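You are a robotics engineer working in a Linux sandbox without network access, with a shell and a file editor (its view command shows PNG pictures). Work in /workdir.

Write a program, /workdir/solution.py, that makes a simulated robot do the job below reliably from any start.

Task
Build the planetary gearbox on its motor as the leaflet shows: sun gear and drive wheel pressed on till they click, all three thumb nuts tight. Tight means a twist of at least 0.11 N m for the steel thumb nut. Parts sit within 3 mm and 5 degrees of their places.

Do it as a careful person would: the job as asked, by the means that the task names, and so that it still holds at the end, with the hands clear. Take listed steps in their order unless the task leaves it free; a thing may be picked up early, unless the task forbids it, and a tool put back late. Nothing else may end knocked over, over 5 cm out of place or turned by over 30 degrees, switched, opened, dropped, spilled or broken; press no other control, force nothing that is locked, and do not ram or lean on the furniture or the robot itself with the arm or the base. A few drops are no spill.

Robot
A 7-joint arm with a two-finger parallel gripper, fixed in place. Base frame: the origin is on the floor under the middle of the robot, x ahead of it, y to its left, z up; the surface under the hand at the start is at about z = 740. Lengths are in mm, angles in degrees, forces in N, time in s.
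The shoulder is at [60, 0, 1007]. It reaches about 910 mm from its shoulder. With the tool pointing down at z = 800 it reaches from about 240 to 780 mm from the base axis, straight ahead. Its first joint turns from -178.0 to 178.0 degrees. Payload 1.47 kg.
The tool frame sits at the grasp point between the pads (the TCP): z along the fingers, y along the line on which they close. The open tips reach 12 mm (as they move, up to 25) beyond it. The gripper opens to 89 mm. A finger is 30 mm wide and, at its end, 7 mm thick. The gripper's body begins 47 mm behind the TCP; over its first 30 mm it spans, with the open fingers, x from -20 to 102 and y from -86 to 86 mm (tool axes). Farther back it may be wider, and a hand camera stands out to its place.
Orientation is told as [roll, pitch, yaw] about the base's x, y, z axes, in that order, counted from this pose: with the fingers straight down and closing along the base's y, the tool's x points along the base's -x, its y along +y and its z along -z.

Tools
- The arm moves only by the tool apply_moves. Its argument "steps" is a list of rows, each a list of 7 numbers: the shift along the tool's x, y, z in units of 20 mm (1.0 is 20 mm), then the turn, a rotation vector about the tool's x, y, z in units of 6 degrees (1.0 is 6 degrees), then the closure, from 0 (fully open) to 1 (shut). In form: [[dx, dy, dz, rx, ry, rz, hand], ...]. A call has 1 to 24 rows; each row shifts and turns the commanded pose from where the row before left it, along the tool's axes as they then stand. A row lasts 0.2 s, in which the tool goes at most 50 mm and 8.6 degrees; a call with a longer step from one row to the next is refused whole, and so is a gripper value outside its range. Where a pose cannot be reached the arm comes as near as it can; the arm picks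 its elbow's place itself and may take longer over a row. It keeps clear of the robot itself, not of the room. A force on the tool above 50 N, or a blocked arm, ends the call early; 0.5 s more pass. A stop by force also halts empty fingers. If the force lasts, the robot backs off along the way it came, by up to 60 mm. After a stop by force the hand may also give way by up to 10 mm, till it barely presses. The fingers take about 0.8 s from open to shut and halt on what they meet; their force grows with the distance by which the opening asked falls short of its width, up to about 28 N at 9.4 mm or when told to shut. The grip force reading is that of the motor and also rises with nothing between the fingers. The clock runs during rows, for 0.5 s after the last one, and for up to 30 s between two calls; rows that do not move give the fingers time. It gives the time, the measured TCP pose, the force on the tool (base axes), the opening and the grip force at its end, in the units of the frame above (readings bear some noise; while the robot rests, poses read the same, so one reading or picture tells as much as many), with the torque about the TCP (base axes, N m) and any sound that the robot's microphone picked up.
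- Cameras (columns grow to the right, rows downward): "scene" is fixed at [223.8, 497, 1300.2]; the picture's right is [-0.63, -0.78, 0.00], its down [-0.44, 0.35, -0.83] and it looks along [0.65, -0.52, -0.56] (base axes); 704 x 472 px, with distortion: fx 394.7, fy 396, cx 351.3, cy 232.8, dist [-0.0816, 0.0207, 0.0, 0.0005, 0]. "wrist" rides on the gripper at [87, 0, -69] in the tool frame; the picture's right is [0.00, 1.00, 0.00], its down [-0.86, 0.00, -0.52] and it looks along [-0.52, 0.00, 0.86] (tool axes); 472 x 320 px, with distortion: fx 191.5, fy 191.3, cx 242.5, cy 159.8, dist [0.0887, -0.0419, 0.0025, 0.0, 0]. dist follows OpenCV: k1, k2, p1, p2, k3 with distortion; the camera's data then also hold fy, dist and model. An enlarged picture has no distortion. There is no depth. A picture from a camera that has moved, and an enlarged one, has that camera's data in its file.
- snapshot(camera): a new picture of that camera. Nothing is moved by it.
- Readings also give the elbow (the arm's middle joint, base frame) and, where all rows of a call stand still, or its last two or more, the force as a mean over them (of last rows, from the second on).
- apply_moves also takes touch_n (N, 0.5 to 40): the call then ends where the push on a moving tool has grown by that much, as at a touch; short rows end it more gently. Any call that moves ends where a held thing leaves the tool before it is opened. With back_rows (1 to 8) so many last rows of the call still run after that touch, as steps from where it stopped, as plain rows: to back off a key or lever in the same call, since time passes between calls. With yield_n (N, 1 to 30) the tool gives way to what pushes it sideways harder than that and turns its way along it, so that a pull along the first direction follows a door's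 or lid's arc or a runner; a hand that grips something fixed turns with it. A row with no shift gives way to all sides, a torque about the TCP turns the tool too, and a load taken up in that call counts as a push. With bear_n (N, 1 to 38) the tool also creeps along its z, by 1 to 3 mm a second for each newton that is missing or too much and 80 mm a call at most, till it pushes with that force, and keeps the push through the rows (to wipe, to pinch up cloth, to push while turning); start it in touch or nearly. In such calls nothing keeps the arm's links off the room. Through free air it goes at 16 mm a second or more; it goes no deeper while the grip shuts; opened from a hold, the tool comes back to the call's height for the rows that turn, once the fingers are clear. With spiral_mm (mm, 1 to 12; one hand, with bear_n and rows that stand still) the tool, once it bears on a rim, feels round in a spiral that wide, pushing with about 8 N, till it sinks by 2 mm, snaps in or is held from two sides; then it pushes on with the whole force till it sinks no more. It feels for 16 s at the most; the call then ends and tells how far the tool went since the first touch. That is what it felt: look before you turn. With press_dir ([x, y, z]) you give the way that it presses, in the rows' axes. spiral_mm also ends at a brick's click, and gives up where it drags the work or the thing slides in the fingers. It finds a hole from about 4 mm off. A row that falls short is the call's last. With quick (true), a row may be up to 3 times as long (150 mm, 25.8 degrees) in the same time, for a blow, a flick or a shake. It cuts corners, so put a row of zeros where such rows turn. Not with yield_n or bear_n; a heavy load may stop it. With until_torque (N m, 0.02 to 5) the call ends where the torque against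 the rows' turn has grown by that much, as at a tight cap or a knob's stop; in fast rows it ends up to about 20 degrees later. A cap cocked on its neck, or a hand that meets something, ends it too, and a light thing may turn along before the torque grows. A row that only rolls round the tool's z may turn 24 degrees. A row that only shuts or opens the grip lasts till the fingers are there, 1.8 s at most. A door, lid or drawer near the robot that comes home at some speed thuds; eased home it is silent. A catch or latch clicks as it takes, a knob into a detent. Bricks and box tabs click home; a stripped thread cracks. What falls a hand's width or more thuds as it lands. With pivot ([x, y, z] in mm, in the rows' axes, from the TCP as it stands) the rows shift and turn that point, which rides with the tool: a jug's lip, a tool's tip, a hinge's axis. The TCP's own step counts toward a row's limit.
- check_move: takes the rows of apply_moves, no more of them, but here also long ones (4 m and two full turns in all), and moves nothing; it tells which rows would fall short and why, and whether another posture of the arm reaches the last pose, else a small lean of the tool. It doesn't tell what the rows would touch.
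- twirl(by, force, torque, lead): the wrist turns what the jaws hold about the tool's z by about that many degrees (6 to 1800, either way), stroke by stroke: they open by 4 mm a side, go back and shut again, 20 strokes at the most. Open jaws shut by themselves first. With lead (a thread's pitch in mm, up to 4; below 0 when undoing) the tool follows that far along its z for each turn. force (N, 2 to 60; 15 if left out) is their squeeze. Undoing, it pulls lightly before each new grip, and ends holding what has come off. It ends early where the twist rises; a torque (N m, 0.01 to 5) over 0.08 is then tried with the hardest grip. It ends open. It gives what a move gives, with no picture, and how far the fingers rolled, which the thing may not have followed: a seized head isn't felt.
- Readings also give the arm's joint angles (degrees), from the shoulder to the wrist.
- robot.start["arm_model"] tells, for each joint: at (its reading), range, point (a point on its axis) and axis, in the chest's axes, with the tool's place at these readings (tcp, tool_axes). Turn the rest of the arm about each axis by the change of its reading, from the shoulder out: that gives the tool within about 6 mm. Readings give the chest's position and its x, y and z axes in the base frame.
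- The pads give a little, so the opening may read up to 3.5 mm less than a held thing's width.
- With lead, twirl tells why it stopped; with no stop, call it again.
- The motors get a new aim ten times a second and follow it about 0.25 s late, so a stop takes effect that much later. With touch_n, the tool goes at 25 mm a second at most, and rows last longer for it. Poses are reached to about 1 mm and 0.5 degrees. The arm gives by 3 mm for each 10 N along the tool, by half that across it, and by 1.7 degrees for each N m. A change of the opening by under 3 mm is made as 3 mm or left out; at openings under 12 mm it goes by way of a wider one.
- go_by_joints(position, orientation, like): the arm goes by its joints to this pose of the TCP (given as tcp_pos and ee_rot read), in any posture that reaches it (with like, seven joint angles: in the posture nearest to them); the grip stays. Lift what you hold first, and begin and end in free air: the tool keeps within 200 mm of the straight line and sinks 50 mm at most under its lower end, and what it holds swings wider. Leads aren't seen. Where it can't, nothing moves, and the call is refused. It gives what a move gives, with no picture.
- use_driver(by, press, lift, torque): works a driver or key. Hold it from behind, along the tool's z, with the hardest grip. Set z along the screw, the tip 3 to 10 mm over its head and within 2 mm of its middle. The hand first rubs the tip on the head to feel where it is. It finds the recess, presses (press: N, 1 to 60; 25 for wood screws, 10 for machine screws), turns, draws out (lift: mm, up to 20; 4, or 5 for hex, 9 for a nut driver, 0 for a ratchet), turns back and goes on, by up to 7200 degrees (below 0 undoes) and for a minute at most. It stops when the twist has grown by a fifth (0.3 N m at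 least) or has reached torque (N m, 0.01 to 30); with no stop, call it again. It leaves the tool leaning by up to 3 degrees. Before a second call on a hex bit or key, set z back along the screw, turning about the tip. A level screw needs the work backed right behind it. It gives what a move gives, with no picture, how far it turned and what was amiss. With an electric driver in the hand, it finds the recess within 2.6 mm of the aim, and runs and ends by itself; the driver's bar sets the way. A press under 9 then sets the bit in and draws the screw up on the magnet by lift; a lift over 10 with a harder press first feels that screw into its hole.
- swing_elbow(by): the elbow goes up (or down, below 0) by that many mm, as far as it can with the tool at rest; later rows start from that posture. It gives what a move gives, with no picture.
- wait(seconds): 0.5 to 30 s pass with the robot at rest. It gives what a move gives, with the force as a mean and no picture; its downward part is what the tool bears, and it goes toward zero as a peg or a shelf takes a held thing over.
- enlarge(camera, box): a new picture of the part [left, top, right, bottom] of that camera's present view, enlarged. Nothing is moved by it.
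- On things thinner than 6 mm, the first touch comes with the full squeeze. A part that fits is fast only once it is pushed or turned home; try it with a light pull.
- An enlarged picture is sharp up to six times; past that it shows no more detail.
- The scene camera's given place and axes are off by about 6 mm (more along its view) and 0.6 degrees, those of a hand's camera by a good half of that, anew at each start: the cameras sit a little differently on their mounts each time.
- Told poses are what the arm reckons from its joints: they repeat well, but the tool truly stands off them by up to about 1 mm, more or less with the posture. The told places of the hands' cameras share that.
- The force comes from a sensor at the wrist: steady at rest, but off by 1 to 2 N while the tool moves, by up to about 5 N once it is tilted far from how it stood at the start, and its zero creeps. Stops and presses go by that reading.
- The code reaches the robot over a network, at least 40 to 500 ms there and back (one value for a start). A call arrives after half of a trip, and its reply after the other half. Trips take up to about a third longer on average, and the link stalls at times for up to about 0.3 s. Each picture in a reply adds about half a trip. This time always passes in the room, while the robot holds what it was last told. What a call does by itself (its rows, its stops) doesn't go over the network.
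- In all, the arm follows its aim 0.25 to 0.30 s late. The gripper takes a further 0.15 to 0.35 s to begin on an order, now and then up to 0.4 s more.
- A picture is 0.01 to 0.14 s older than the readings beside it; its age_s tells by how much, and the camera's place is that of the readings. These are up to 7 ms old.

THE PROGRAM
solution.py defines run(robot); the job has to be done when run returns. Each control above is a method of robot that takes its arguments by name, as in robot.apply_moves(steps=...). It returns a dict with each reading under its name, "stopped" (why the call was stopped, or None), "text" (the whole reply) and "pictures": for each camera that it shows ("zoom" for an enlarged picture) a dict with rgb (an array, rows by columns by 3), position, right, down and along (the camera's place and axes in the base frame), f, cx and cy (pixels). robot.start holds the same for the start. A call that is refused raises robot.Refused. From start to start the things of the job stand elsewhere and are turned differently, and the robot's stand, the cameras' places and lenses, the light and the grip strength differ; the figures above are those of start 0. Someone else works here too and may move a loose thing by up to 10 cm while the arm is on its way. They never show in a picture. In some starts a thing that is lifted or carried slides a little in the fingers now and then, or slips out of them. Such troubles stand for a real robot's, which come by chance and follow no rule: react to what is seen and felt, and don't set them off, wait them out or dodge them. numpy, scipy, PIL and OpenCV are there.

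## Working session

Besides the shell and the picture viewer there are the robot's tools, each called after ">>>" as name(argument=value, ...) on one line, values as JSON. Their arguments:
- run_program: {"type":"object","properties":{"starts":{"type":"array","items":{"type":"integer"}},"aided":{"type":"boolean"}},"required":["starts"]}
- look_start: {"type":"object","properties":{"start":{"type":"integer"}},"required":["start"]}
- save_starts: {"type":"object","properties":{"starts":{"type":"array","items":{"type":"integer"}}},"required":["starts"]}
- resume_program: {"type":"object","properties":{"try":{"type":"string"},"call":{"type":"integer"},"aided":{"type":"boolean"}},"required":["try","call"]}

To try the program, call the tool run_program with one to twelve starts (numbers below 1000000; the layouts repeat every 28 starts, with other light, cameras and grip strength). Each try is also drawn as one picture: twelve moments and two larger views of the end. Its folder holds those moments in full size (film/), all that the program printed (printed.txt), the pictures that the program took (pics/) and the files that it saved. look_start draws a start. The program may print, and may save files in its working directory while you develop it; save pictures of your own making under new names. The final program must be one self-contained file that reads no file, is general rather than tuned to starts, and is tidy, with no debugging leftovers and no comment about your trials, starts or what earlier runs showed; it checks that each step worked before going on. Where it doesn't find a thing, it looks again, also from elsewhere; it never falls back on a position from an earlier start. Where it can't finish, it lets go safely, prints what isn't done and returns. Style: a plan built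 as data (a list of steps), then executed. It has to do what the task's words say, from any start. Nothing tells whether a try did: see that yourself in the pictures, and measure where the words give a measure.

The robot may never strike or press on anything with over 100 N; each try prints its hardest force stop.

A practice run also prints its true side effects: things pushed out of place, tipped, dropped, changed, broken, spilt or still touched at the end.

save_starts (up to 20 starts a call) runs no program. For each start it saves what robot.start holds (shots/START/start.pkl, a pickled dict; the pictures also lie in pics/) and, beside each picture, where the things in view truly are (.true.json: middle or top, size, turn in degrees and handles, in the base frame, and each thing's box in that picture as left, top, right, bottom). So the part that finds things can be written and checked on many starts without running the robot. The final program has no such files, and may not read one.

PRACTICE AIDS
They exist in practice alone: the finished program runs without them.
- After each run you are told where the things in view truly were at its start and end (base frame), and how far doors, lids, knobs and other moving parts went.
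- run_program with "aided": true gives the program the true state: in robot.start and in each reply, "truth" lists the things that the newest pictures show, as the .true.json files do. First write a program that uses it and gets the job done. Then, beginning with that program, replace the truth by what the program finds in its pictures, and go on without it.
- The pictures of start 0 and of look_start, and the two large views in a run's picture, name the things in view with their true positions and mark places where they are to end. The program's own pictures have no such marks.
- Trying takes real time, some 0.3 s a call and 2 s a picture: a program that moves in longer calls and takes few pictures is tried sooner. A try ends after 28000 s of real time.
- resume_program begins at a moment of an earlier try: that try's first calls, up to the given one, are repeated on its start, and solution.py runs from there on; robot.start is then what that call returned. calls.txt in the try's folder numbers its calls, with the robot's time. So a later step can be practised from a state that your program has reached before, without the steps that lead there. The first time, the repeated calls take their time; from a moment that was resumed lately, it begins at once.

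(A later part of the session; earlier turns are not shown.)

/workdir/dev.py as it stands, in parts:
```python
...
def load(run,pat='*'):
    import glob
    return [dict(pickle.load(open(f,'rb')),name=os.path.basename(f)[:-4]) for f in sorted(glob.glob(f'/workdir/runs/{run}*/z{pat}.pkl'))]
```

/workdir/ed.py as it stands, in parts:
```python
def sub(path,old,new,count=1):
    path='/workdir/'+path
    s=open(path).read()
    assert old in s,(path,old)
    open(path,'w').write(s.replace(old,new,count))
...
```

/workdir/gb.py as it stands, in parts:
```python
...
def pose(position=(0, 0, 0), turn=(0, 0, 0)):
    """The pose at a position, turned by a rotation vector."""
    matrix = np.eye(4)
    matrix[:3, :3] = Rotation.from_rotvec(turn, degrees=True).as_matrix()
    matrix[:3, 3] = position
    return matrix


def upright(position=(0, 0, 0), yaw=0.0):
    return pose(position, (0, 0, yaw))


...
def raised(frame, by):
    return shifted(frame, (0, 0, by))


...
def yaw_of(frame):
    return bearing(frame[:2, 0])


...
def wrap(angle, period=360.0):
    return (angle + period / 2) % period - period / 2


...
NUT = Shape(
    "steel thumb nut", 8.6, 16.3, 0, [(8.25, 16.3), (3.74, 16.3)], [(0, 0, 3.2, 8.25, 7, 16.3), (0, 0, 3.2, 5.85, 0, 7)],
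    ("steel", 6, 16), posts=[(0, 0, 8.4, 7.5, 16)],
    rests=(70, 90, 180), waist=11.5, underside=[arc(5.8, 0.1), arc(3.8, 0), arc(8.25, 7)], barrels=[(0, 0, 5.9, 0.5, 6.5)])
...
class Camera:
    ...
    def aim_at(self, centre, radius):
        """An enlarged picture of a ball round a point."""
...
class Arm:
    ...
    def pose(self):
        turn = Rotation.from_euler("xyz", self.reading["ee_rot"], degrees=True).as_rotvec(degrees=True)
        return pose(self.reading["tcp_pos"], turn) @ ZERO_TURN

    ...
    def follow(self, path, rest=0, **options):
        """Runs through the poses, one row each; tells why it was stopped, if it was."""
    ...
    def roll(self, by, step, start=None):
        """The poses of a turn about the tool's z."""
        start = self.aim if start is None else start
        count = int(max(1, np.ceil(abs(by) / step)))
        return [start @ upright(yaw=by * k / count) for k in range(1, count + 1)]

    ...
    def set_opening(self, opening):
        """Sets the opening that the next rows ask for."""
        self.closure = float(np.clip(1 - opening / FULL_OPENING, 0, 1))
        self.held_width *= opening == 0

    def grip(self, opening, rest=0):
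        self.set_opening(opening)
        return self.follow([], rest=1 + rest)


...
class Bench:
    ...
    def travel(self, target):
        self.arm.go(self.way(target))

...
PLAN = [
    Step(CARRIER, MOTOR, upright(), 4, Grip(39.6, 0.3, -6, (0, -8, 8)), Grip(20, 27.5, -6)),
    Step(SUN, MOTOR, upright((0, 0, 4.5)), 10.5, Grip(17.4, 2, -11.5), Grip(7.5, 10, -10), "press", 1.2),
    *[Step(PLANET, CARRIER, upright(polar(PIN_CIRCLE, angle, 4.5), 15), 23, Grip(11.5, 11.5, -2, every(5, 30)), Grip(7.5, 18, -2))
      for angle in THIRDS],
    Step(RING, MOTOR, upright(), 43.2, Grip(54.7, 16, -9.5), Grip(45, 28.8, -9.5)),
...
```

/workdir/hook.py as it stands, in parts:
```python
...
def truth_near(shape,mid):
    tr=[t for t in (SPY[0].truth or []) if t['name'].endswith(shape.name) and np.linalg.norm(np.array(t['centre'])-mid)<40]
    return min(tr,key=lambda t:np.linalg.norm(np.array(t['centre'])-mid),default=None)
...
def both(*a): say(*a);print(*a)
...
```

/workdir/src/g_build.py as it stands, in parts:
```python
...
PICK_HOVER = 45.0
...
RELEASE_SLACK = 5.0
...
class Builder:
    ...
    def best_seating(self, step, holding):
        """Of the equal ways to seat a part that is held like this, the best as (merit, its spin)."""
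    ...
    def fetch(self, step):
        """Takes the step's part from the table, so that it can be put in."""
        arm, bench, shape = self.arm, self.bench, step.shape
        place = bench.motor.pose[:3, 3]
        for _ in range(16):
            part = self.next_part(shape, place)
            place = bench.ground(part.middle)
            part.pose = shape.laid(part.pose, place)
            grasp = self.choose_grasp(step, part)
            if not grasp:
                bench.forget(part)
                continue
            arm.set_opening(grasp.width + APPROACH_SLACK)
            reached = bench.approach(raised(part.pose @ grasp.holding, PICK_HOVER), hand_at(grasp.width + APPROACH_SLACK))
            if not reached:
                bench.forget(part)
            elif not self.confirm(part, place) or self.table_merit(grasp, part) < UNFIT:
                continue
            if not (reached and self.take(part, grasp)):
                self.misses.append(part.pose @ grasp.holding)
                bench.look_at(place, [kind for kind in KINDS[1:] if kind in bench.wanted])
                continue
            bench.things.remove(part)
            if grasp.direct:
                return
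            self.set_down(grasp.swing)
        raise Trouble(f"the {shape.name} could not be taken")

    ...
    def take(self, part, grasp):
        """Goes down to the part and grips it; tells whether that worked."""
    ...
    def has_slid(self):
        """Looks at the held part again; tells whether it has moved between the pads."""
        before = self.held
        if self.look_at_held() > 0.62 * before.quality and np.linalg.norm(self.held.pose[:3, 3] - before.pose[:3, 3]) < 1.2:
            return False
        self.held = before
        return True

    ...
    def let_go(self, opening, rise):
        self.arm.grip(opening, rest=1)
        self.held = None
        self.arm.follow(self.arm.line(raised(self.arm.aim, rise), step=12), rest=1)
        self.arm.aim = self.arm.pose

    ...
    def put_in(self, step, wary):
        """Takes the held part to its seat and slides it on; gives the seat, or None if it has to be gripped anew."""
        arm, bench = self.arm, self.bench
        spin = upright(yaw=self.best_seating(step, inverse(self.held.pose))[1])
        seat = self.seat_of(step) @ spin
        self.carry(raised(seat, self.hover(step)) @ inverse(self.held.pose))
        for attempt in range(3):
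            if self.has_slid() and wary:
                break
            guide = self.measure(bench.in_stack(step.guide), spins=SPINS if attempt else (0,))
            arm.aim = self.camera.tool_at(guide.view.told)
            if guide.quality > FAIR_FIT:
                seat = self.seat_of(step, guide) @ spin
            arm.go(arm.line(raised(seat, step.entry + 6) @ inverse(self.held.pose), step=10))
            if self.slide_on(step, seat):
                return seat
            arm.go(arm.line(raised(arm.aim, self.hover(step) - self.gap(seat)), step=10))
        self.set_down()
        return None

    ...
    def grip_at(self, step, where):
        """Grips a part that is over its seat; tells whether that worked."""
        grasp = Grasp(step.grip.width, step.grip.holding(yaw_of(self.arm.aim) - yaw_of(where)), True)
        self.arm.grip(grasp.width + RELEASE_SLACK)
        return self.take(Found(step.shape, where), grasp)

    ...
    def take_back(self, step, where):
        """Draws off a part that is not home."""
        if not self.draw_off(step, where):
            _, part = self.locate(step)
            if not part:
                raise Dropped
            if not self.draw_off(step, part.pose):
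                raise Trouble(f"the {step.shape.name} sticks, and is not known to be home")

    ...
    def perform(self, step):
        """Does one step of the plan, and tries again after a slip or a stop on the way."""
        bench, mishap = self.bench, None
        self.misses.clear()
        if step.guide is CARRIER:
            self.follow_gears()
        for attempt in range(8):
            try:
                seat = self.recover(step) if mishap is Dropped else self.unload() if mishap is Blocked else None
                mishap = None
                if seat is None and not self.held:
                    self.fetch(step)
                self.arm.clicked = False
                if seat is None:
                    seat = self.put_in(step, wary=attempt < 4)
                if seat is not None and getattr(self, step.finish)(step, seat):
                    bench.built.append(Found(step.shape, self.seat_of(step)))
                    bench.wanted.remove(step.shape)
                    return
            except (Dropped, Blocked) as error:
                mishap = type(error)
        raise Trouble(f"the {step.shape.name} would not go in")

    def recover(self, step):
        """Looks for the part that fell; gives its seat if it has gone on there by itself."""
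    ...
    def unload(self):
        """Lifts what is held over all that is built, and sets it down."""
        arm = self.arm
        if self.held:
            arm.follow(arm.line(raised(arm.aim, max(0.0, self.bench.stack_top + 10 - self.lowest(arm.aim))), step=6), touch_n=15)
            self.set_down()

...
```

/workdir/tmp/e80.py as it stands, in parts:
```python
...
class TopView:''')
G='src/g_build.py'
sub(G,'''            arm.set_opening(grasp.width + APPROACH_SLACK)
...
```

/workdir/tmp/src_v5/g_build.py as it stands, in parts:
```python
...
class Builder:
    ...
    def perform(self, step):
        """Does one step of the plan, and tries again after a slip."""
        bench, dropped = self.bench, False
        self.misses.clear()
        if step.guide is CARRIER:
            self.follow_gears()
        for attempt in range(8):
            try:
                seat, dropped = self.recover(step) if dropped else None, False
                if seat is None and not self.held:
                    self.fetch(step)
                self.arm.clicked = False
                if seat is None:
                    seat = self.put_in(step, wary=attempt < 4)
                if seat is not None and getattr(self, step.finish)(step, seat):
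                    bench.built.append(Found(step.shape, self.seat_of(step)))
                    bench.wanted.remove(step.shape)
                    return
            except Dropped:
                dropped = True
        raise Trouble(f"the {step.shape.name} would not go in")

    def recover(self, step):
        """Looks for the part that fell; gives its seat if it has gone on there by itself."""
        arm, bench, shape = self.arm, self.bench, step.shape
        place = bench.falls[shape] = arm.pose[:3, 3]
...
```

```bash
cd /workdir && cmp gb.py solution.py && echo same && ls runs/028_start241 && ls runs/028_start241/film && head -c 900 runs/028_start241/calls.txt && echo ... && grep -c . runs/028_start241/calls.txt && grep -i -h -o "snap\b\|thud\|left the tool\|crack" runs/028*/calls.txt | sort | uniq -c
```

```text
same
calls.txt
film
film.png
pics
printed.txt
solution.py
00_0s.png
01_37s.png
02_63s.png
03_103s.png
04_132s.png
05_186s.png
06_232s.png
07_319s.png
08_404s.png
09_564s.png
10_663s.png
11_775s.png
1 3.6 s go_by_joints
2 4.6 s apply_moves
3 4.7 s enlarge
4 4.8 s enlarge
5 5.0 s enlarge
6 5.1 s enlarge
7 5.2 s enlarge
8 5.4 s enlarge
9 8.0 s enlarge
10 8.2 s enlarge
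11 8.4 s enlarge
12 8.6 s enlarge
13 8.8 s enlarge
14 8.9 s enlarge
15 9.1 s enlarge
16 9.3 s enlarge
17 9.5 s enlarge
18 9.6 s enlarge
19 9.8 s enlarge
20 10.0 s enlarge
21 10.2 s enlarge
22 12.7 s apply_moves
23 12.7 s enlarge
24 12.9 s enlarge
25 13.0 s enlarge
26 13.2 s enlarge
27 13.3 s enlarge
28 13.4 s enlarge
29 15.6 s enlarge
30 15.8 s enlarge
31 16.0 s enlarge
32 16.2 s enlarge
33 16.4 s enlarge
34 16.6 s enlarge
35 16.8 s enlarge
36 16.9 s enlarge
37 17.1 s enlarge
38 17.3 s enlarge
39 17.4 s enlarge
40 17.6 s enlarge
41 17.8 s enlarge
42 17.9 s enlarge
43 18.1 s enlarge
44 18.3 s enlarge
45 21.8 s apply_moves
46 21.9 s enlarge
47 22.0 s enlarge
48 22.1 s enlarge
49 22.3 s enlarge
50 22.4 s enlarge
51 22.5 s e...
450
```

View /workdir/runs/028_start244/film.png

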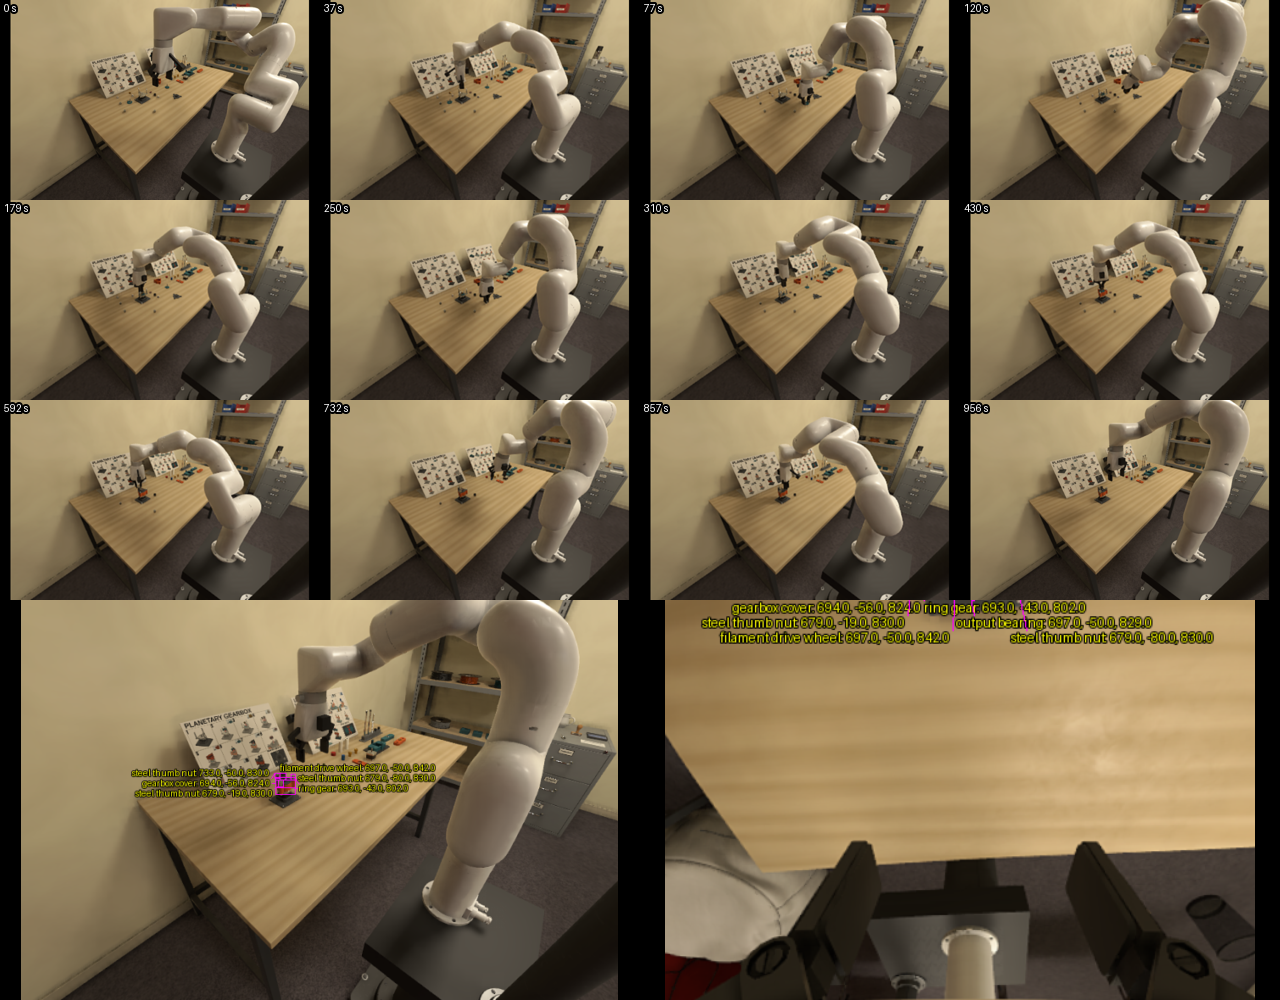

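```bash
cd /workdir && cat dev_force.py && cat > tmp/e82.py <<'E'
import sys; sys.path.insert(0,'/workdir')
from ed import *
G='src/g_build.py'
sub(G,'''                seat = self.recover(step) if mishap is Dropped else self.unload() if mishap is Blocked else None
                mishap = None
''','''                if mishap is Blocked:
                    self.unload()
                seat, mishap = self.recover(step) if mishap is Dropped else None, None
''')
sub(G,'''            except (Dropped, Blocked) as error:
                mishap = type(error)
''','''            except Dropped:
                print(f"The {step.shape.name} fell, and is looked for.")
                mishap = Dropped
            except Blocked as trouble:
                print(f"With the {step.shape.name}, {trouble}.")
                mishap = Blocked
''')
sub(G,'''            if not (reached and self.take(part, grasp)):
''','''            if not (reached and self.take(part, grasp)):
                print(f"The {shape.name} was missed." if reached else f"The hand met something on its way to the {shape.name}.")
''')
sub(G,'''            if self.has_slid() and wary:
''','''            if self.has_slid() and wary:
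                print(f"The {step.shape.name} seems to have slid, and is gripped anew.")
''')
sub(G,'''        """Draws off a part that is not home."""
''','''        """Draws off a part that is not home."""
        print(f"The {step.shape.name} is not home, and is drawn off again.")
''')
E
python3 tmp/e82.py && ./build.sh && cat >> hook.py <<'E'

def nut_test(B):
    """Twists each nut again up to 0.115 N m, and tells how far the hand and the nut turned."""
    arm,b=B.arm,B.bench;out=[]
    for k,st in enumerate(PLAN):
        if st.shape is not NUT: continue
        nut=b.built[k];b.built.remove(nut);h=st.grip.holding
        (_,spin),turn=max((B.best_seating(st,h(t)),t) for t in st.grip.turns[:1]);b.built.insert(k,nut)
        tool=nut.pose@upright(yaw=spin)@h(turn)
        arm.set_opening(st.grip.width+RELEASE_SLACK);b.travel(raised(tool,45))
        if not B.grip_at(st,nut.pose): out.append('nogrip');continue
        B.held=None;arm.held_width=0
        def yaw():
            B.camera.aim_at(nut.middle,20);t=truth_near(NUT,nut.middle);return t['yaw'] if t else np.nan
        y0,h0,t0=yaw(),yaw_of(arm.pose),arm.reading['wrist_torque'][2]
        s=arm.follow(arm.roll(12,0.5),until_torque=max(0.03,0.115+t0))
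        h1,t1=yaw_of(arm.pose),arm.reading['wrist_torque'][2]
        out.append('%s hand %.1f nut %.0f T %.2f>%.2f'%('stop' if s else 'NOSTOP',wrap(h1-h0),wrap(yaw()-y0),t0,t1))
        B.let_go(st.grip.width+RELEASE_SLACK,PICK_HOVER)
    both('NUTS',' | '.join(out))
E
```

```text
import sys; sys.path.insert(0,'/workdir')
import gb,hook,traceback
from gb import *
from hook import say,f1
def run(robot):
    robot=hook.spy(robot);hook.watch()
    B=Builder(robot,PLAN);arm=B.arm;b=B.bench;cam=B.camera
    rng=np.random.default_rng(int(abs(robot.start['tcp_pos'][0]*100+robot.start['tcp_pos'][1]*7)))
    hook.force_drops(B,dict(zip(map(int,rng.permutation(13)),['seat']*3)),rng)
    try:
        B.prepare()
        for t in b.things: say('THING',t.shape.name,f1(t.pose[:3,3]),'%.2f'%t.quality)
        for k,st in enumerate(PLAN):
            hook.checkpoint(B,k);say('STEP',k,st.shape.name)
            B.perform(st)
        hook.checkpoint(B,13);B.retire()
        print('done')
    except Exception as e:
        print('TROUBLE',repr(e)[:100]);say(traceback.format_exc());hook.evidence(robot)
```

```bash
cd /workdir && sed -i "s/\['seat'\]\*3/['low','low','high']/; s/hook.checkpoint(B,13);B.retire()/hook.checkpoint(B,13);hook.nut_test(B);B.retire()/" dev_force.py && cat >> hook.py <<'E'
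gb.print=say
E
cp dev_force.py solution.py && python3 -c "import solution"
```

```text
(no output)
```

>>> run_program(starts=[253,254,255,256,257,258,259,260,261,262,263,264], aided=true)

```text
start 253: the program ran to its end; ended at 1124 s after 542 calls; force stops 0; side effects: none; picture: runs/029_start253/film.png
truly, at the start (base frame, mm): planet carrier middle [384.0, 313.0, 754.0], turned 56.0 degrees; planet gear middle [724.0, 22.0, 749.0], turned 135.0 degrees; planet gear middle [641.0, 315.0, 749.0], turned -103.0 degrees; planet gear middle [696.0, 194.0, 749.0], turned -134.0 degrees; ring gear middle [524.0, 254.0, 754.0], turned -83.0 degrees; output carrier middle [442.0, -94.0, 758.0], turned -98.0 degrees; gearbox cover middle [635.0, -77.0, 747.0], turned 30.0 degrees; output bearing middle [418.0, 26.0, 743.0], turned 31.0 degrees; sun gear middle [507.0, 184.0, 745.0], turned 174.0 degrees; steel thumb nut middle [580.0, 8.0, 748.0], turned -132.0 degrees; steel thumb nut middle [570.0, 352.0, 748.0], turned 156.0 degrees; steel thumb nut middle [671.0, 112.0, 748.0], turned -79.0 degrees; filament drive wheel middle [684.0, -233.0, 749.0], turned -108.0 degrees
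truly, at the end (base frame, mm): ring gear middle [604.0, 101.0, 802.0], turned -90.0 degrees; gearbox cover middle [593.0, 107.0, 824.0], turned 30.0 degrees; steel thumb nut middle [632.0, 100.0, 830.0], turned -87.0 degrees; steel thumb nut middle [579.0, 69.0, 830.0], turned -136.0 degrees; steel thumb nut middle [579.0, 131.0, 830.0], turned -95.0 degrees; filament drive wheel middle [597.0, 101.0, 842.0], turned -48.0 degrees; leaflet middle [865.0, 54.0, 873.0], turned -89.0 degrees
FORCE low planet gear r 149
DROP planet gear [('[127 -80 9]', 0)]
FORCE low planet gear r 103
DROP planet gear [('[25 99 9]', 0)]
ATSEAT planet gear None
FORCE high steel thumb nut r 52
DROP steel thumb nut [('[-10 63 8]', 180)]
ATSEAT steel thumb nut None
TURNED steel thumb nut -72
TURNED steel thumb nut -84
NUTS stop hand -1.3 nut -1 T 0.00>-0.03 | stop hand -0.4 nut 0 T 0.01>-0.05 | NOSTOP hand -11.9 nut -1 T 0.00>0.03

start 254: the program ran to its end; ended at 890 s after 540 calls; force stops 0; side effects: none; picture: runs/029_start254/film.png
truly, at the start (base frame, mm): planet carrier middle [430.0, 31.0, 754.0], turned 92.0 degrees; planet gear middle [486.0, 359.0, 749.0], turned -70.0 degrees; ring gear middle [561.0, -78.0, 754.0], turned 75.0 degrees; output carrier middle [682.0, -28.0, 758.0], turned -70.0 degrees; gearbox cover middle [575.0, 247.0, 747.0], turned 173.0 degrees; output bearing middle [588.0, 0.0, 743.0], turned -92.0 degrees; sun gear middle [458.0, 247.0, 745.0], turned -112.0 degrees; steel thumb nut middle [697.0, 243.0, 748.0], turned -95.0 degrees; steel thumb nut middle [716.0, 138.0, 748.0], turned 24.0 degrees; filament drive wheel middle [466.0, -99.0, 749.0], turned -174.0 degrees
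truly, at the end (base frame, mm): ring gear middle [593.0, 106.0, 802.0], turned 30.0 degrees; gearbox cover middle [594.0, 94.0, 824.0], turned 150.0 degrees; output bearing middle [597.0, 100.0, 829.0], turned 74.0 degrees; steel thumb nut middle [632.0, 100.0, 830.0], turned -160.0 degrees; steel thumb nut middle [579.0, 69.0, 830.0], turned -59.0 degrees; steel thumb nut middle [579.0, 131.0, 830.0], turned -76.0 degrees; filament drive wheel middle [597.0, 100.0, 842.0], turned -144.0 degrees; leaflet middle [897.0, 158.0, 873.0], turned -85.0 degrees
FORCE low sun gear r 111
DROP sun gear [('[-73 90 5]', 0)]
FORCE low planet gear r 103
DROP planet gear [('[-22 99 9]', 0)]
FORCE high output bearing r 81
DROP output bearing [('[-5 -66 3]', 0)]
ATSEAT output bearing None
NUTS stop hand -11.6 nut -2 T 0.00>0.01 | stop hand -0.4 nut 0 T -0.03>-0.06 | stop hand -7.6 nut -2 T 0.02>-0.01

start 255: the program ran to its end; ended at 845 s after 535 calls; force stops 0; side effects: none; picture: runs/029_start255/film.png
truly, at the start (base frame, mm): planet carrier middle [647.0, 120.0, 754.0], turned -177.0 degrees; planet gear middle [626.0, 5.0, 749.0], turned -73.0 degrees; planet gear middle [874.0, 186.0, 749.0], turned -57.0 degrees; planet gear middle [693.0, -165.0, 749.0], turned -153.0 degrees; ring gear middle [507.0, -73.0, 754.0], turned -178.0 degrees; output carrier middle [757.0, 52.0, 758.0], turned 94.0 degrees; gearbox cover middle [834.0, -92.0, 747.0], turned 2.0 degrees; output bearing middle [675.0, -228.0, 743.0], turned 18.0 degrees; sun gear middle [678.0, 65.0, 745.0], turned 34.0 degrees; steel thumb nut middle [581.0, -21.0, 748.0], turned -9.0 degrees; steel thumb nut middle [815.0, 114.0, 748.0], turned -17.0 degrees; steel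 thumb nut middle [573.0, -93.0, 748.0], turned -120.0 degrees; filament drive wheel middle [672.0, -284.0, 749.0], turned 147.0 degrees
truly, at the end (base frame, mm): planet carrier middle [663.0, 64.0, 760.0], turned 179.0 degrees; planet gear middle [626.0, 5.0, 749.0], turned -73.0 degrees; planet gear middle [874.0, 186.0, 749.0], turned -57.0 degrees; planet gear middle [693.0, -165.0, 749.0], turned -153.0 degrees; ring gear middle [507.0, -73.0, 754.0], turned -178.0 degrees; output carrier middle [757.0, 52.0, 758.0], turned 94.0 degrees; gearbox cover middle [834.0, -92.0, 747.0], turned 2.0 degrees; output bearing middle [675.0, -228.0, 743.0], turned 18.0 degrees; steel thumb nut middle [581.0, -21.0, 748.0], turned -9.0 degrees; steel thumb nut middle [815.0, 114.0, 748.0], turned -17.0 degrees; steel thumb nut middle [573.0, -93.0, 748.0], turned -120.0 degrees; filament drive wheel middle [672.0, -284.0, 749.0], turned 147.0 degrees
FORCE low planet carrier r 113
DROP planet carrier [('[-34 114 20]', 24)]
ATSEAT planet carrier None

start 256: the program ran to its end; ended at 998 s after 585 calls; force stops 0; side effects: none; picture: runs/029_start256/film.png
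truly, at the start (base frame, mm): planet carrier middle [730.0, 188.0, 754.0], turned -143.0 degrees; planet gear middle [481.0, 89.0, 749.0], turned 124.0 degrees; planet gear middle [702.0, 122.0, 749.0], turned 37.0 degrees; planet gear middle [594.0, 10.0, 749.0], turned -8.0 degrees; ring gear middle [371.0, 51.0, 754.0], turned 102.0 degrees; output carrier middle [520.0, -26.0, 758.0], turned 33.0 degrees; gearbox cover middle [710.0, 33.0, 747.0], turned -31.0 degrees; output bearing middle [623.0, -163.0, 743.0], turned -158.0 degrees; sun gear middle [491.0, 157.0, 745.0], turned 114.0 degrees; steel thumb nut middle [572.0, 276.0, 748.0], turned -128.0 degrees; steel thumb nut middle [470.0, 29.0, 748.0], turned -19.0 degrees; steel thumb nut middle [351.0, 273.0, 748.0], turned 58.0 degrees; filament drive wheel middle [492.0, -112.0, 749.0], turned 109.0 degrees; lift motor middle [542.0, -385.0, 770.0], turned -84.0 degrees; motor strap middle [557.0, -305.0, 744.0], turned -95.0 degrees; brass bushing middle [640.0, -340.0, 752.0], turned -90.0 degrees
truly, at the end (base frame, mm): ring gear middle [593.0, 144.0, 802.0], turned 150.0 degrees; gearbox cover middle [605.0, 151.0, 824.0], turned -90.0 degrees; steel thumb nut middle [579.0, 181.0, 830.0], turned -162.0 degrees; steel thumb nut middle [632.0, 150.0, 830.0], turned -25.0 degrees; steel thumb nut middle [579.0, 119.0, 830.0], turned 27.0 degrees; filament drive wheel middle [597.0, 150.0, 842.0], turned 139.0 degrees; leaflet middle [890.0, 74.0, 873.0], turned -90.0 degrees
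FORCE high planet gear r 61
DROP planet gear [('[53 -13 9]', 0)]
ATSEAT planet gear None
SLID ring gear
FORCE low output bearing r 132
DROP output bearing [('[24 -125 3]', 0)]
DROP steel thumb nut [('[-136 79 8]', 70)]
TURNED steel thumb nut 70
FORCE low drive wheel r 283
DROP drive wheel [('[-105 -264 9]', 0)]
NUTS stop hand -8.3 nut -2 T 0.04>0.01 | stop hand -1.0 nut 0 T 0.01>-0.08 | stop hand -0.5 nut 0 T -0.01>-0.09

start 257: the program ran to its end; ended at 1027 s after 591 calls; force stops 0; side effects: none; picture: runs/029_start257/film.png
truly, at the start (base frame, mm): planet carrier middle [670.0, 291.0, 754.0], turned 72.0 degrees; planet gear middle [578.0, 227.0, 749.0], turned -42.0 degrees; planet gear middle [631.0, 201.0, 749.0], turned 129.0 degrees; planet gear middle [661.0, 149.0, 749.0], turned 108.0 degrees; ring gear middle [426.0, 65.0, 754.0], turned 104.0 degrees; output carrier middle [731.0, -50.0, 758.0], turned -113.0 degrees; gearbox cover middle [532.0, -250.0, 747.0], turned 24.0 degrees; output bearing middle [517.0, -11.0, 743.0], turned -120.0 degrees; sun gear middle [507.0, 141.0, 745.0], turned -112.0 degrees; steel thumb nut middle [686.0, -139.0, 748.0], turned -146.0 degrees; steel thumb nut middle [454.0, 346.0, 748.0], turned -95.0 degrees; steel thumb nut middle [681.0, 59.0, 748.0], turned 125.0 degrees; filament drive wheel middle [639.0, -70.0, 749.0], turned -128.0 degrees
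truly, at the end (base frame, mm): ring gear middle [594.0, 44.0, 802.0], turned 150.0 degrees; gearbox cover middle [593.0, 56.0, 824.0], turned 30.0 degrees; output bearing middle [597.0, 50.0, 829.0], turned -105.0 degrees; steel thumb nut middle [579.0, 19.0, 830.0], turned 60.0 degrees; steel thumb nut middle [633.0, 50.0, 830.0], turned -164.0 degrees; steel thumb nut middle [579.0, 81.0, 830.0], turned 90.0 degrees; filament drive wheel middle [597.0, 50.0, 842.0], turned -129.0 degrees; leaflet middle [886.0, 65.0, 873.0], turned -87.0 degrees
FORCE low sun gear r 128
DROP sun gear [('[-91 92 5]', 0)]
FORCE low planet gear r 137
DROP planet gear [('[49 199 9]', 0), ('[41 170 8]', 111)]
TURNED planet gear 73
FORCE high steel thumb nut r 47
DROP steel thumb nut [('[118 -15 8]', 70)]
ATSEAT steel thumb nut None
TURNED steel thumb nut -84
NUTS NOSTOP hand -12.1 nut -3 T 0.03>0.13 | NOSTOP hand -11.9 nut -2 T 0.02>0.12 | stop hand -0.4 nut 0 T -0.01>-0.05

start 258: the program ran to its end; ended at 1133 s after 554 calls; force stops 0; side effects: none; picture: runs/029_start258/film.png
truly, at the start (base frame, mm): planet carrier middle [409.0, 105.0, 754.0], turned -80.0 degrees; planet gear middle [778.0, 135.0, 749.0], turned -3.0 degrees; planet gear middle [813.0, 64.0, 749.0], turned 139.0 degrees; planet gear middle [705.0, 292.0, 749.0], turned -5.0 degrees; ring gear middle [428.0, -24.0, 754.0], turned -71.0 degrees; output carrier middle [778.0, -135.0, 758.0], turned -19.0 degrees; gearbox cover middle [549.0, -99.0, 747.0], turned 94.0 degrees; output bearing middle [638.0, -136.0, 743.0], turned -176.0 degrees; sun gear middle [558.0, 84.0, 745.0], turned -56.0 degrees; steel thumb nut middle [496.0, 52.0, 748.0], turned 124.0 degrees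; steel thumb nut middle [525.0, 128.0, 748.0], turned 108.0 degrees; steel thumb nut middle [606.0, -20.0, 748.0], turned -70.0 degrees; filament drive wheel middle [651.0, 30.0, 749.0], turned 14.0 degrees
truly, at the end (base frame, mm): ring gear middle [654.0, 101.0, 802.0], turned -90.0 degrees; gearbox cover middle [644.0, 94.0, 824.0], turned 150.0 degrees; output bearing middle [647.0, 100.0, 829.0], turned -148.0 degrees; steel thumb nut middle [629.0, 131.0, 830.0], turned 117.0 degrees; steel thumb nut middle [682.0, 100.0, 830.0], turned 75.0 degrees; steel thumb nut middle [629.0, 70.0, 830.0], turned 129.0 degrees; filament drive wheel middle [647.0, 100.0, 842.0], turned 89.0 degrees
FORCE low ring gear r 134
DROP ring gear [('[-109 -102 15]', 0)]
FORCE low steel thumb nut r 159
DROP steel thumb nut [('[-151 -49 8]', 0)]
FORCE high steel thumb nut r 88
DROP steel thumb nut [('[-63 -177 8]', 180)]
ATSEAT steel thumb nut None
TURNED steel thumb nut -72
TURNED steel thumb nut -84
NUTS NOSTOP hand -11.6 nut -2 T 0.00>0.07 | stop hand -0.4 nut 0 T -0.03>-0.13 | stop hand -0.3 nut 0 T -0.03>-0.07

start 259: the program ran to its end; ended at 746 s after 727 calls; force stops 0; side effects: none; picture: runs/029_start259/film.png
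truly, at the start (base frame, mm): planet carrier middle [613.0, 202.0, 754.0], turned 27.0 degrees; planet gear middle [815.0, 33.0, 749.0], turned -67.0 degrees; planet gear middle [537.0, 43.0, 749.0], turned -72.0 degrees; planet gear middle [636.0, 265.0, 749.0], turned -177.0 degrees; ring gear middle [616.0, -299.0, 754.0], turned 130.0 degrees; output carrier middle [728.0, 128.0, 758.0], turned -106.0 degrees; gearbox cover middle [784.0, -86.0, 747.0], turned -67.0 degrees; output bearing middle [671.0, -49.0, 743.0], turned 143.0 degrees; sun gear middle [742.0, 336.0, 745.0], turned -115.0 degrees; steel thumb nut middle [699.0, 357.0, 748.0], turned -138.0 degrees; steel thumb nut middle [481.0, 156.0, 748.0], turned -37.0 degrees; steel thumb nut middle [703.0, 196.0, 748.0], turned -42.0 degrees; filament drive wheel middle [611.0, -81.0, 749.0], turned 167.0 degrees
truly, at the end (base frame, mm): ring gear middle [644.0, 44.0, 803.0], turned 150.0 degrees; output carrier middle [647.0, 50.0, 828.0], turned -91.0 degrees; gearbox cover middle [782.0, -142.0, 747.0], turned 145.0 degrees; output bearing middle [671.0, -49.0, 743.0], turned 143.0 degrees; steel thumb nut middle [699.0, 357.0, 748.0], turned -138.0 degrees; steel thumb nut middle [481.0, 156.0, 748.0], turned -37.0 degrees; steel thumb nut middle [703.0, 196.0, 748.0], turned -42.0 degrees; filament drive wheel middle [611.0, -81.0, 749.0], turned 167.0 degrees
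FORCE low output carrier r 112
DROP output carrier [('[81 77 18]', 0)]
FORCE high gearbox cover r 24
DROP gearbox cover [('[124 -159 22]', 101)]
ATSEAT gearbox cover None

start 260: the program ran to its end; ended at 998 s after 566 calls; force stops 0; side effects: none; picture: runs/029_start260/film.png
truly, at the start (base frame, mm): planet carrier middle [700.0, 108.0, 754.0], turned 94.0 degrees; planet gear middle [524.0, 18.0, 749.0], turned 35.0 degrees; planet gear middle [572.0, 195.0, 749.0], turned -107.0 degrees; ring gear middle [427.0, 65.0, 754.0], turned -173.0 degrees; output carrier middle [525.0, -181.0, 758.0], turned 148.0 degrees; gearbox cover middle [675.0, -15.0, 747.0], turned -166.0 degrees; output bearing middle [761.0, -113.0, 743.0], turned -80.0 degrees; steel thumb nut middle [490.0, 175.0, 748.0], turned 71.0 degrees; steel thumb nut middle [630.0, 191.0, 748.0], turned -50.0 degrees; steel thumb nut middle [695.0, 198.0, 748.0], turned 45.0 degrees; filament drive wheel middle [618.0, -108.0, 749.0], turned -165.0 degrees; motor strap middle [557.0, -355.0, 744.0], turned -95.0 degrees; lift motor middle [542.0, -435.0, 770.0], turned -84.0 degrees; shaft coupler middle [642.0, -335.0, 752.0], turned 90.0 degrees; brass bushing middle [640.0, -390.0, 752.0], turned -90.0 degrees
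truly, at the end (base frame, mm): ring gear middle [594.0, 94.0, 802.0], turned 150.0 degrees; gearbox cover middle [594.0, 94.0, 824.0], turned 150.0 degrees; output bearing middle [597.0, 100.0, 829.0], turned -18.0 degrees; steel thumb nut middle [632.0, 100.0, 830.0], turned 51.0 degrees; steel thumb nut middle [579.0, 69.0, 830.0], turned -121.0 degrees; steel thumb nut middle [579.0, 131.0, 830.0], turned -18.0 degrees; filament drive wheel middle [597.0, 100.0, 842.0], turned -134.0 degrees; leaflet middle [905.0, 45.0, 873.0], turned -87.0 degrees
FORCE high planet gear r 59
DROP planet gear [('[2 145 9]', 0)]
ATSEAT planet gear None
DROP planet gear [('[-73 -148 9]', 0)]
FORCE low planet gear r 101
DROP planet gear [('[-40 -94 9]', 0)]
ATSEAT planet gear None
FORCE low steel thumb nut r 96
DROP steel thumb nut [('[32 89 8]', 0)]
NUTS stop hand -0.3 nut -1 T 0.00>-0.06 | stop hand -0.7 nut 1 T 0.01>-0.10 | stop hand -0.5 nut 0 T -0.02>-0.13

start 261: the program ran to its end; ended at 972 s after 536 calls; force stops 0; side effects: none; picture: runs/029_start261/film.png
truly, at the start (base frame, mm): planet carrier middle [555.0, -77.0, 754.0], turned -29.0 degrees; planet gear middle [716.0, 302.0, 749.0], turned 150.0 degrees; planet gear middle [471.0, 120.0, 749.0], turned -42.0 degrees; planet gear middle [526.0, 125.0, 749.0], turned -7.0 degrees; ring gear middle [589.0, 218.0, 754.0], turned 143.0 degrees; output carrier middle [405.0, -113.0, 758.0], turned -151.0 degrees; gearbox cover middle [698.0, -187.0, 747.0], turned 167.0 degrees; output bearing middle [536.0, -253.0, 743.0], turned -1.0 degrees; steel thumb nut middle [676.0, 364.0, 748.0], turned 139.0 degrees; steel thumb nut middle [691.0, 82.0, 748.0], turned -162.0 degrees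; steel thumb nut middle [640.0, 297.0, 748.0], turned 105.0 degrees; filament drive wheel middle [673.0, 165.0, 749.0], turned -61.0 degrees
truly, at the end (base frame, mm): ring gear middle [594.0, 43.0, 802.0], turned 150.0 degrees; gearbox cover middle [594.0, 44.0, 824.0], turned 150.0 degrees; output bearing middle [597.0, 50.0, 829.0], turned 33.0 degrees; steel thumb nut middle [579.0, 19.0, 830.0], turned 13.0 degrees; steel thumb nut middle [632.0, 50.0, 830.0], turned 135.0 degrees; steel thumb nut middle [579.0, 81.0, 830.0], turned 73.0 degrees; filament drive wheel middle [597.0, 50.0, 842.0], turned -78.0 degrees; leaflet middle [912.0, 53.0, 873.0], turned -89.0 degrees
SLID planet carrier
FORCE low ring gear r 174
DROP ring gear [('[-7 162 15]', 0)]
FORCE high output bearing r 84
DROP output bearing [('[-59 -302 3]', 0)]
FORCE low steel thumb nut r 213
DROP steel thumb nut [('[-19 226 9]', 90)]
TURNED steel thumb nut 84
NUTS NOSTOP hand -11.5 nut -1 T 0.02>0.09 | stop hand -3.6 nut 0 T 0.00>0.00 | stop hand -0.9 nut -1 T -0.03>0.03

start 262: the program ran to its end; ended at 883 s after 579 calls; force stops 0; side effects: none; picture: runs/029_start262/film.png
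truly, at the start (base frame, mm): planet carrier middle [710.0, 316.0, 754.0], turned -117.0 degrees; planet gear middle [577.0, -70.0, 749.0], turned 34.0 degrees; planet gear middle [716.0, 21.0, 749.0], turned 39.0 degrees; planet gear middle [520.0, -14.0, 749.0], turned 51.0 degrees; ring gear middle [474.0, 62.0, 754.0], turned -97.0 degrees; output carrier middle [469.0, 202.0, 758.0], turned -40.0 degrees; gearbox cover middle [404.0, -136.0, 747.0], turned -119.0 degrees; output bearing middle [691.0, -77.0, 743.0], turned -155.0 degrees; sun gear middle [473.0, -56.0, 745.0], turned 80.0 degrees; steel thumb nut middle [629.0, 315.0, 748.0], turned 51.0 degrees; steel thumb nut middle [667.0, 186.0, 748.0], turned -132.0 degrees; steel thumb nut middle [736.0, 210.0, 748.0], turned -74.0 degrees; filament drive wheel middle [564.0, -128.0, 749.0], turned -46.0 degrees
truly, at the end (base frame, mm): planet carrier middle [792.0, 77.0, 754.0], turned -175.0 degrees; planet gear middle [577.0, -70.0, 749.0], turned 34.0 degrees; planet gear middle [716.0, 21.0, 749.0], turned 39.0 degrees; planet gear middle [520.0, -14.0, 749.0], turned 51.0 degrees; ring gear middle [474.0, 62.0, 754.0], turned -97.0 degrees; output carrier middle [469.0, 202.0, 758.0], turned -40.0 degrees; gearbox cover middle [404.0, -136.0, 747.0], turned -119.0 degrees; output bearing middle [691.0, -77.0, 743.0], turned -155.0 degrees; sun gear middle [473.0, -56.0, 745.0], turned 80.0 degrees; steel thumb nut middle [629.0, 315.0, 748.0], turned 51.0 degrees; steel thumb nut middle [667.0, 186.0, 748.0], turned -132.0 degrees; steel thumb nut middle [736.0, 210.0, 748.0], turned -74.0 degrees; filament drive wheel middle [564.0, -128.0, 749.0], turned -46.0 degrees
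FORCE high planet carrier r 41
DROP planet carrier [('[196 32 17]', 105)]
ATSEAT planet carrier None

start 263: the program ran to its end; ended at 1103 s after 545 calls; force stops 0; side effects: none; picture: runs/029_start263/film.png
truly, at the start (base frame, mm): planet carrier middle [712.0, -155.0, 754.0], turned 78.0 degrees; planet gear middle [726.0, -58.0, 749.0], turned 58.0 degrees; planet gear middle [813.0, 15.0, 749.0], turned 18.0 degrees; planet gear middle [543.0, 197.0, 749.0], turned 49.0 degrees; ring gear middle [798.0, 216.0, 754.0], turned -150.0 degrees; output carrier middle [691.0, 206.0, 758.0], turned 105.0 degrees; gearbox cover middle [626.0, -216.0, 747.0], turned -176.0 degrees; output bearing middle [781.0, -156.0, 743.0], turned 80.0 degrees; sun gear middle [635.0, 213.0, 745.0], turned -9.0 degrees; steel thumb nut middle [717.0, 129.0, 748.0], turned -59.0 degrees; steel thumb nut middle [674.0, -74.0, 748.0], turned 137.0 degrees; steel thumb nut middle [859.0, 330.0, 748.0], turned -95.0 degrees; filament drive wheel middle [570.0, 9.0, 749.0], turned 160.0 degrees
truly, at the end (base frame, mm): ring gear middle [694.0, 43.0, 802.0], turned 150.0 degrees; gearbox cover middle [705.0, 51.0, 824.0], turned -90.0 degrees; output bearing middle [697.0, 50.0, 829.0], turned 97.0 degrees; steel thumb nut middle [679.0, 81.0, 830.0], turned -109.0 degrees; steel thumb nut middle [732.0, 50.0, 830.0], turned 114.0 degrees; steel thumb nut middle [679.0, 20.0, 830.0], turned -132.0 degrees; filament drive wheel middle [697.0, 50.0, 842.0], turned 174.0 degrees
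FORCE low planet carrier r 95
DROP planet carrier [('[28 -121 14]', 0)]
ATSEAT planet carrier None
FORCE high planet gear r 41
DROP planet gear [('[12 -70 9]', 90)]
ATSEAT planet gear None
TURNED planet gear 73
FORCE low ring gear r 182
DROP ring gear [('[-105 143 15]', 0)]
NUTS NOSTOP hand -11.5 nut -6 T 0.05>0.08 | stop hand -7.6 nut -2 T 0.02>-0.04 | stop hand -11.6 nut -2 T 0.01>0.02

start 264: the program ran to its end; ended at 898 s after 550 calls; force stops 0; side effects: none; picture: runs/029_start264/film.png
truly, at the start (base frame, mm): planet carrier middle [691.0, 254.0, 754.0], turned 101.0 degrees; planet gear middle [552.0, 7.0, 749.0], turned -96.0 degrees; planet gear middle [743.0, 302.0, 749.0], turned -23.0 degrees; planet gear middle [727.0, 146.0, 749.0], turned -96.0 degrees; ring gear middle [722.0, -124.0, 754.0], turned -94.0 degrees; output carrier middle [700.0, -275.0, 758.0], turned 29.0 degrees; gearbox cover middle [523.0, -197.0, 747.0], turned 9.0 degrees; output bearing middle [631.0, 184.0, 743.0], turned 92.0 degrees; sun gear middle [505.0, -114.0, 745.0], turned 101.0 degrees; steel thumb nut middle [587.0, 225.0, 748.0], turned -124.0 degrees; steel thumb nut middle [589.0, 135.0, 748.0], turned 98.0 degrees; steel thumb nut middle [568.0, -61.0, 748.0], turned -15.0 degrees; filament drive wheel middle [796.0, -63.0, 749.0], turned -84.0 degrees
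truly, at the end (base frame, mm): ring gear middle [654.0, 50.0, 802.0], turned -90.0 degrees; gearbox cover middle [643.0, 57.0, 824.0], turned 30.0 degrees; output bearing middle [647.0, 50.0, 829.0], turned 142.0 degrees; steel thumb nut middle [629.0, 19.0, 830.0], turned -175.0 degrees; steel thumb nut middle [629.0, 81.0, 830.0], turned 94.0 degrees; steel thumb nut middle [682.0, 50.0, 830.0], turned -31.0 degrees; filament drive wheel middle [647.0, 50.0, 842.0], turned -84.0 degrees; leaflet middle [954.0, 59.0, 873.0], turned -86.0 degrees
FORCE low gearbox cover r 188
DROP gearbox cover [('[-59 -154 7]', 0)]
FORCE high output bearing r 81
DROP output bearing [('[-24 45 9]', 0)]
ATSEAT output bearing None
FORCE low steel thumb nut r 185
DROP steel thumb nut [('[-61 175 8]', 0)]
NUTS stop hand -0.3 nut 0 T -0.02>-0.02 | stop hand -6.8 nut 0 T -0.01>-0.14 | stop hand -9.0 nut -2 T 0.02>-0.06
```

```bash
cd /workdir && cat resume.py; grep -n "CHECKPOINT 9\|CHECKPOINT 13" runs/029_start257/log.txt; grep -A1 "until_torque': 0.1[3-6]" runs/029_start257/log.txt | cut -c1-190 | head -14; python3 - <<'E'
import json
t=[x for x in json.load(open('/workdir/shots/0/pics/000_scene.true.json'))['things'] if 'nut' in x['name']][0];print(t)
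E
for s in 255 259 262; do echo == $s; grep "Trouble\|NOGRASP\|MISSED" runs/029_start$s/log.txt | tail -3 | cut -c1-200; done
```

```text
import sys
run,k=sys.argv[1],int(sys.argv[2]);last=int(sys.argv[3]) if len(sys.argv)>3 else 13
n=[int(l.split()[-1]) for l in open(f'/workdir/runs/{run}/log.txt') if l.startswith(f'=== CHECKPOINT {k} ')][0]
s=open('/workdir/dev_run.py').read()
s=s.replace("B=Builder(robot,PLAN)",f"B=hook.restore(robot,'/workdir/runs/{run}/ck_{k}.pkl',{n})").replace("B.prepare()","pass").replace("enumerate(PLAN)",f"list(enumerate(PLAN))[{k}:{last}]")
open('/workdir/solution.py','w').write(s);print(run,n)
444:=== CHECKPOINT 9 after call 339
714:=== CHECKPOINT 13 after call 559
#415 t649 mv24 {'until_torque': 0.16} P[632.5 48.7 857.7] R[-0.2 -0.1 165.7] F[0.3 2.1 0.5] T[-0.04 0.05 -0.09] w16.7 g27.9 J3 -4 STOP row 8: the torque grew by the amount asked 
#416 t651 mv3  P[632.4 48.8 857.7] R[-0.2 -0.2 160.0] F[0.4 1.0 1.1] T[-0.08 0.08 0.15] w16.7 g28.1 J3 -5  
--
#464 t757 mv24 {'until_torque': 0.16} P[579.2 79.7 856.8] R[-0.1 -0.1 167.6] F[0.6 0.6 0.5] T[-0.05 0.12 -0.10] w16.7 g27.7 J3 -1 STOP row 8: the torque grew by the amount asked 
#465 t758 mv3  P[579.2 79.7 856.8] R[-0.1 -0.2 162.2] F[0.6 1.1 0.4] T[-0.13 0.10 0.14] w16.7 g27.6 J3 -2  
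--
#536 t930 mv24 {'until_torque': 0.16} P[579.4 18.1 857.2] R[-0.1 0.0 164.1] F[0.7 0.9 0.7] T[-0.11 0.11 -0.01] w16.7 g27.6 J3 1 STOP row 7: the torque grew by the amount asked 
#537 t932 mv3  P[579.4 18.1 857.2] R[-0.1 0.1 158.4] F[0.1 0.8 0.8] T[-0.23 0.08 0.15] w16.7 g27.3 J3 0  
--
#566 t984 mv24 {'until_torque': 0.14500000000000002} P[632.7 48.8 847.5] R[-0.2 -0.3 167.6] F[0.5 0.5 0.7] T[-0.13 0.08 0.13] w16.7 g28.3 J3 -0  
#568 t986 mv2  P[632.6 48.8 847.5] R[-0.2 -0.3 167.6] F[0.6 0.6 0.6] T[-0.09 0.10 0.01] w21.3 g0.0 J3 -0  
--
#576 t1004 mv24 {'until_torque': 0.135} P[579.3 80.0 856.5] R[-0.1 0.0 122.9] F[0.4 0.9 0.7] T[-0.15 0.08 0.12] w16.7 g27.8 J3 -4  
#578 t1006 mv2  P[579.3 80.0 856.4] R[-0.1 0.0 122.8] F[0.2 0.9 0.5] T[-0.13 0.06 0.00] w22.0 g0.0 J3 -4  
{'name': 'steel thumb nut', 'centre': [540.0, 211.0, 748.0], 'size': [17.0, 17.0, 16.0], 'yaw': -110.0, 'tilt': 0, 'foot_top_z': [740.0, 756.0], 'box': [359, 362, 370, 375]}
== 255
TROUBLE Trouble('no planet carrier was found')
    raise Trouble(f"no {shape.name} was found")
gb.Trouble: no planet carrier was found
== 259
TROUBLE Trouble('no gearbox cover was found')
    raise Trouble(f"no {shape.name} was found")
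gb.Trouble: no gearbox cover was found
== 262
TROUBLE Trouble('no planet carrier was found')
    raise Trouble(f"no {shape.name} was found")
gb.Trouble: no planet carrier was found
```

```bash
cd /workdir && sed -n '706,730p' runs/029_start257/log.txt | cut -c1-200
```

```text
#553 t957 mv5  P[597.2 48.8 912.2] R[0.2 0.1 179.2] F[0.6 0.8 0.6] T[-0.15 0.11 0.01] w24.3 g0.0 J3 2  
#554 t958 mv1  P[597.2 48.8 912.1] R[0.2 0.1 179.2] F[0.6 0.8 0.6] T[-0.17 0.10 0.01] w6.8 g0.0 J3 2  
#555 t960 mv4  P[597.0 47.9 891.2] R[0.2 0.1 179.2] F[0.5 1.2 0.6] T[-0.19 0.09 0.01] w6.8 g0.0 J3 2  
#556 t963 mv14 {'touch_n': 4} P[597.2 48.5 876.5] R[0.2 0.1 179.2] F[0.7 0.9 0.9] T[-0.15 0.14 0.00] w6.8 g0.1 J3 2 STOP row 13: touch 
#557 t966 mv12 {'bear_n': 24.0} P[599.0 48.5 875.4] R[-0.1 0.2 179.2] F[-7.6 0.3 21.1] T[-0.21 0.51 0.01] w6.8 g0.0 J3 2  {'heard': 'snap'}
#558 t968 mv4  P[597.0 47.9 885.2] R[-0.1 -0.1 179.2] F[0.5 0.8 0.3] T[-0.15 0.09 0.00] w6.8 g0.1 J3 2  
#559 t969 mv2  P[597.2 47.7 896.3] R[-0.1 0.0 179.2] F[0.8 0.6 0.6] T[-0.12 0.14 0.00] w6.8 g0.1 J3 2  
PUSH drive wheel 24.0 0.22 True
=== CHECKPOINT 13 after call 559
#560 t971 mv6  P[632.5 47.9 885.7] R[-0.1 -0.1 179.7] F[0.3 1.1 0.4] T[-0.20 0.05 0.02] w21.7 g0.0 J3 2  
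#561 t972 mv1  P[632.5 47.9 886.0] R[-0.1 -0.1 179.7] F[0.4 0.9 0.3] T[-0.14 0.07 0.01] w21.7 g0.2 J3 2  
#562 t974 mv11 {'touch_n': 4} P[632.9 48.4 847.4] R[-0.1 -0.2 179.7] F[0.1 0.8 1.6] T[-0.15 0.13 0.00] w21.7 g0.1 J3 2 STOP row 10: touch 
#563 t976 mv2  P[632.9 48.8 847.5] R[-0.1 -0.2 179.7] F[0.5 1.5 1.0] T[-0.20 0.12 0.03] w16.7 g28.3 J3 2  
   fit steel thumb nut v[564] [632.47 48.66 822.22] yaw -0.4 lean 0 q 1.00 n 56 d[0.03 -0.06 -0.00] 0.0
GRIP steel thumb nut [-0.22 0.06 25.24] q 1.00 true [0.4 1.2 -0.4] tilt 0
#566 t984 mv24 {'until_torque': 0.14500000000000002} P[632.7 48.8 847.5] R[-0.2 -0.3 167.6] F[0.5 0.5 0.7] T[-0.13 0.08 0.13] w16.7 g28.3 J3 -0  
#568 t986 mv2  P[632.6 48.8 847.5] R[-0.2 -0.3 167.6] F[0.6 0.6 0.6] T[-0.09 0.10 0.01] w21.3 g0.0 J3 -0  
#569 t988 mv5  P[632.6 47.9 892.6] R[-0.2 -0.3 167.6] F[0.4 1.0 0.6] T[-0.17 0.08 0.01] w21.3 g0.0 J3 -0  
#570 t990 mv11  P[579.4 79.7 901.1] R[-0.2 0.0 134.8] F[0.6 0.7 0.4] T[-0.14 0.10 0.01] w21.3 g0.0 J3 -3  
#571 t991 mv1  P[579.5 79.6 901.5] R[-0.3 0.0 134.8] F[0.7 0.6 0.5] T[-0.12 0.13 0.01] w21.3 g0.0 J3 -3  
#572 t994 mv11 {'touch_n': 4} P[579.4 79.9 856.3] R[-0.3 0.0 134.8] F[0.5 0.8 0.7] T[-0.14 0.09 0.01] w21.3 g0.1 J3 -3  
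#573 t996 mv2  P[579.3 79.8 856.5] R[-0.2 0.0 134.8] F[0.3 0.6 0.7] T[-0.14 0.11 0.02] w16.7 g27.4 J3 -3  
   fit steel thumb nut v[574] [579.13 79.53 822.22] yaw -0.4 lean 0 q 0.94 n 56 d[-0.09 0.03 -0.00] 0.0
GRIP steel thumb nut [-0.03 0.07 34.32] q 0.94 true [-0.3 1.1 -0.3] tilt 0
#576 t1004 mv24 {'until_torque': 0.135} P[579.3 80.0 856.5] R[-0.1 0.0 122.9] F[0.4 0.9 0.7] T[-0.15 0.08 0.12] w16.7 g27.8 J3 -4  
```

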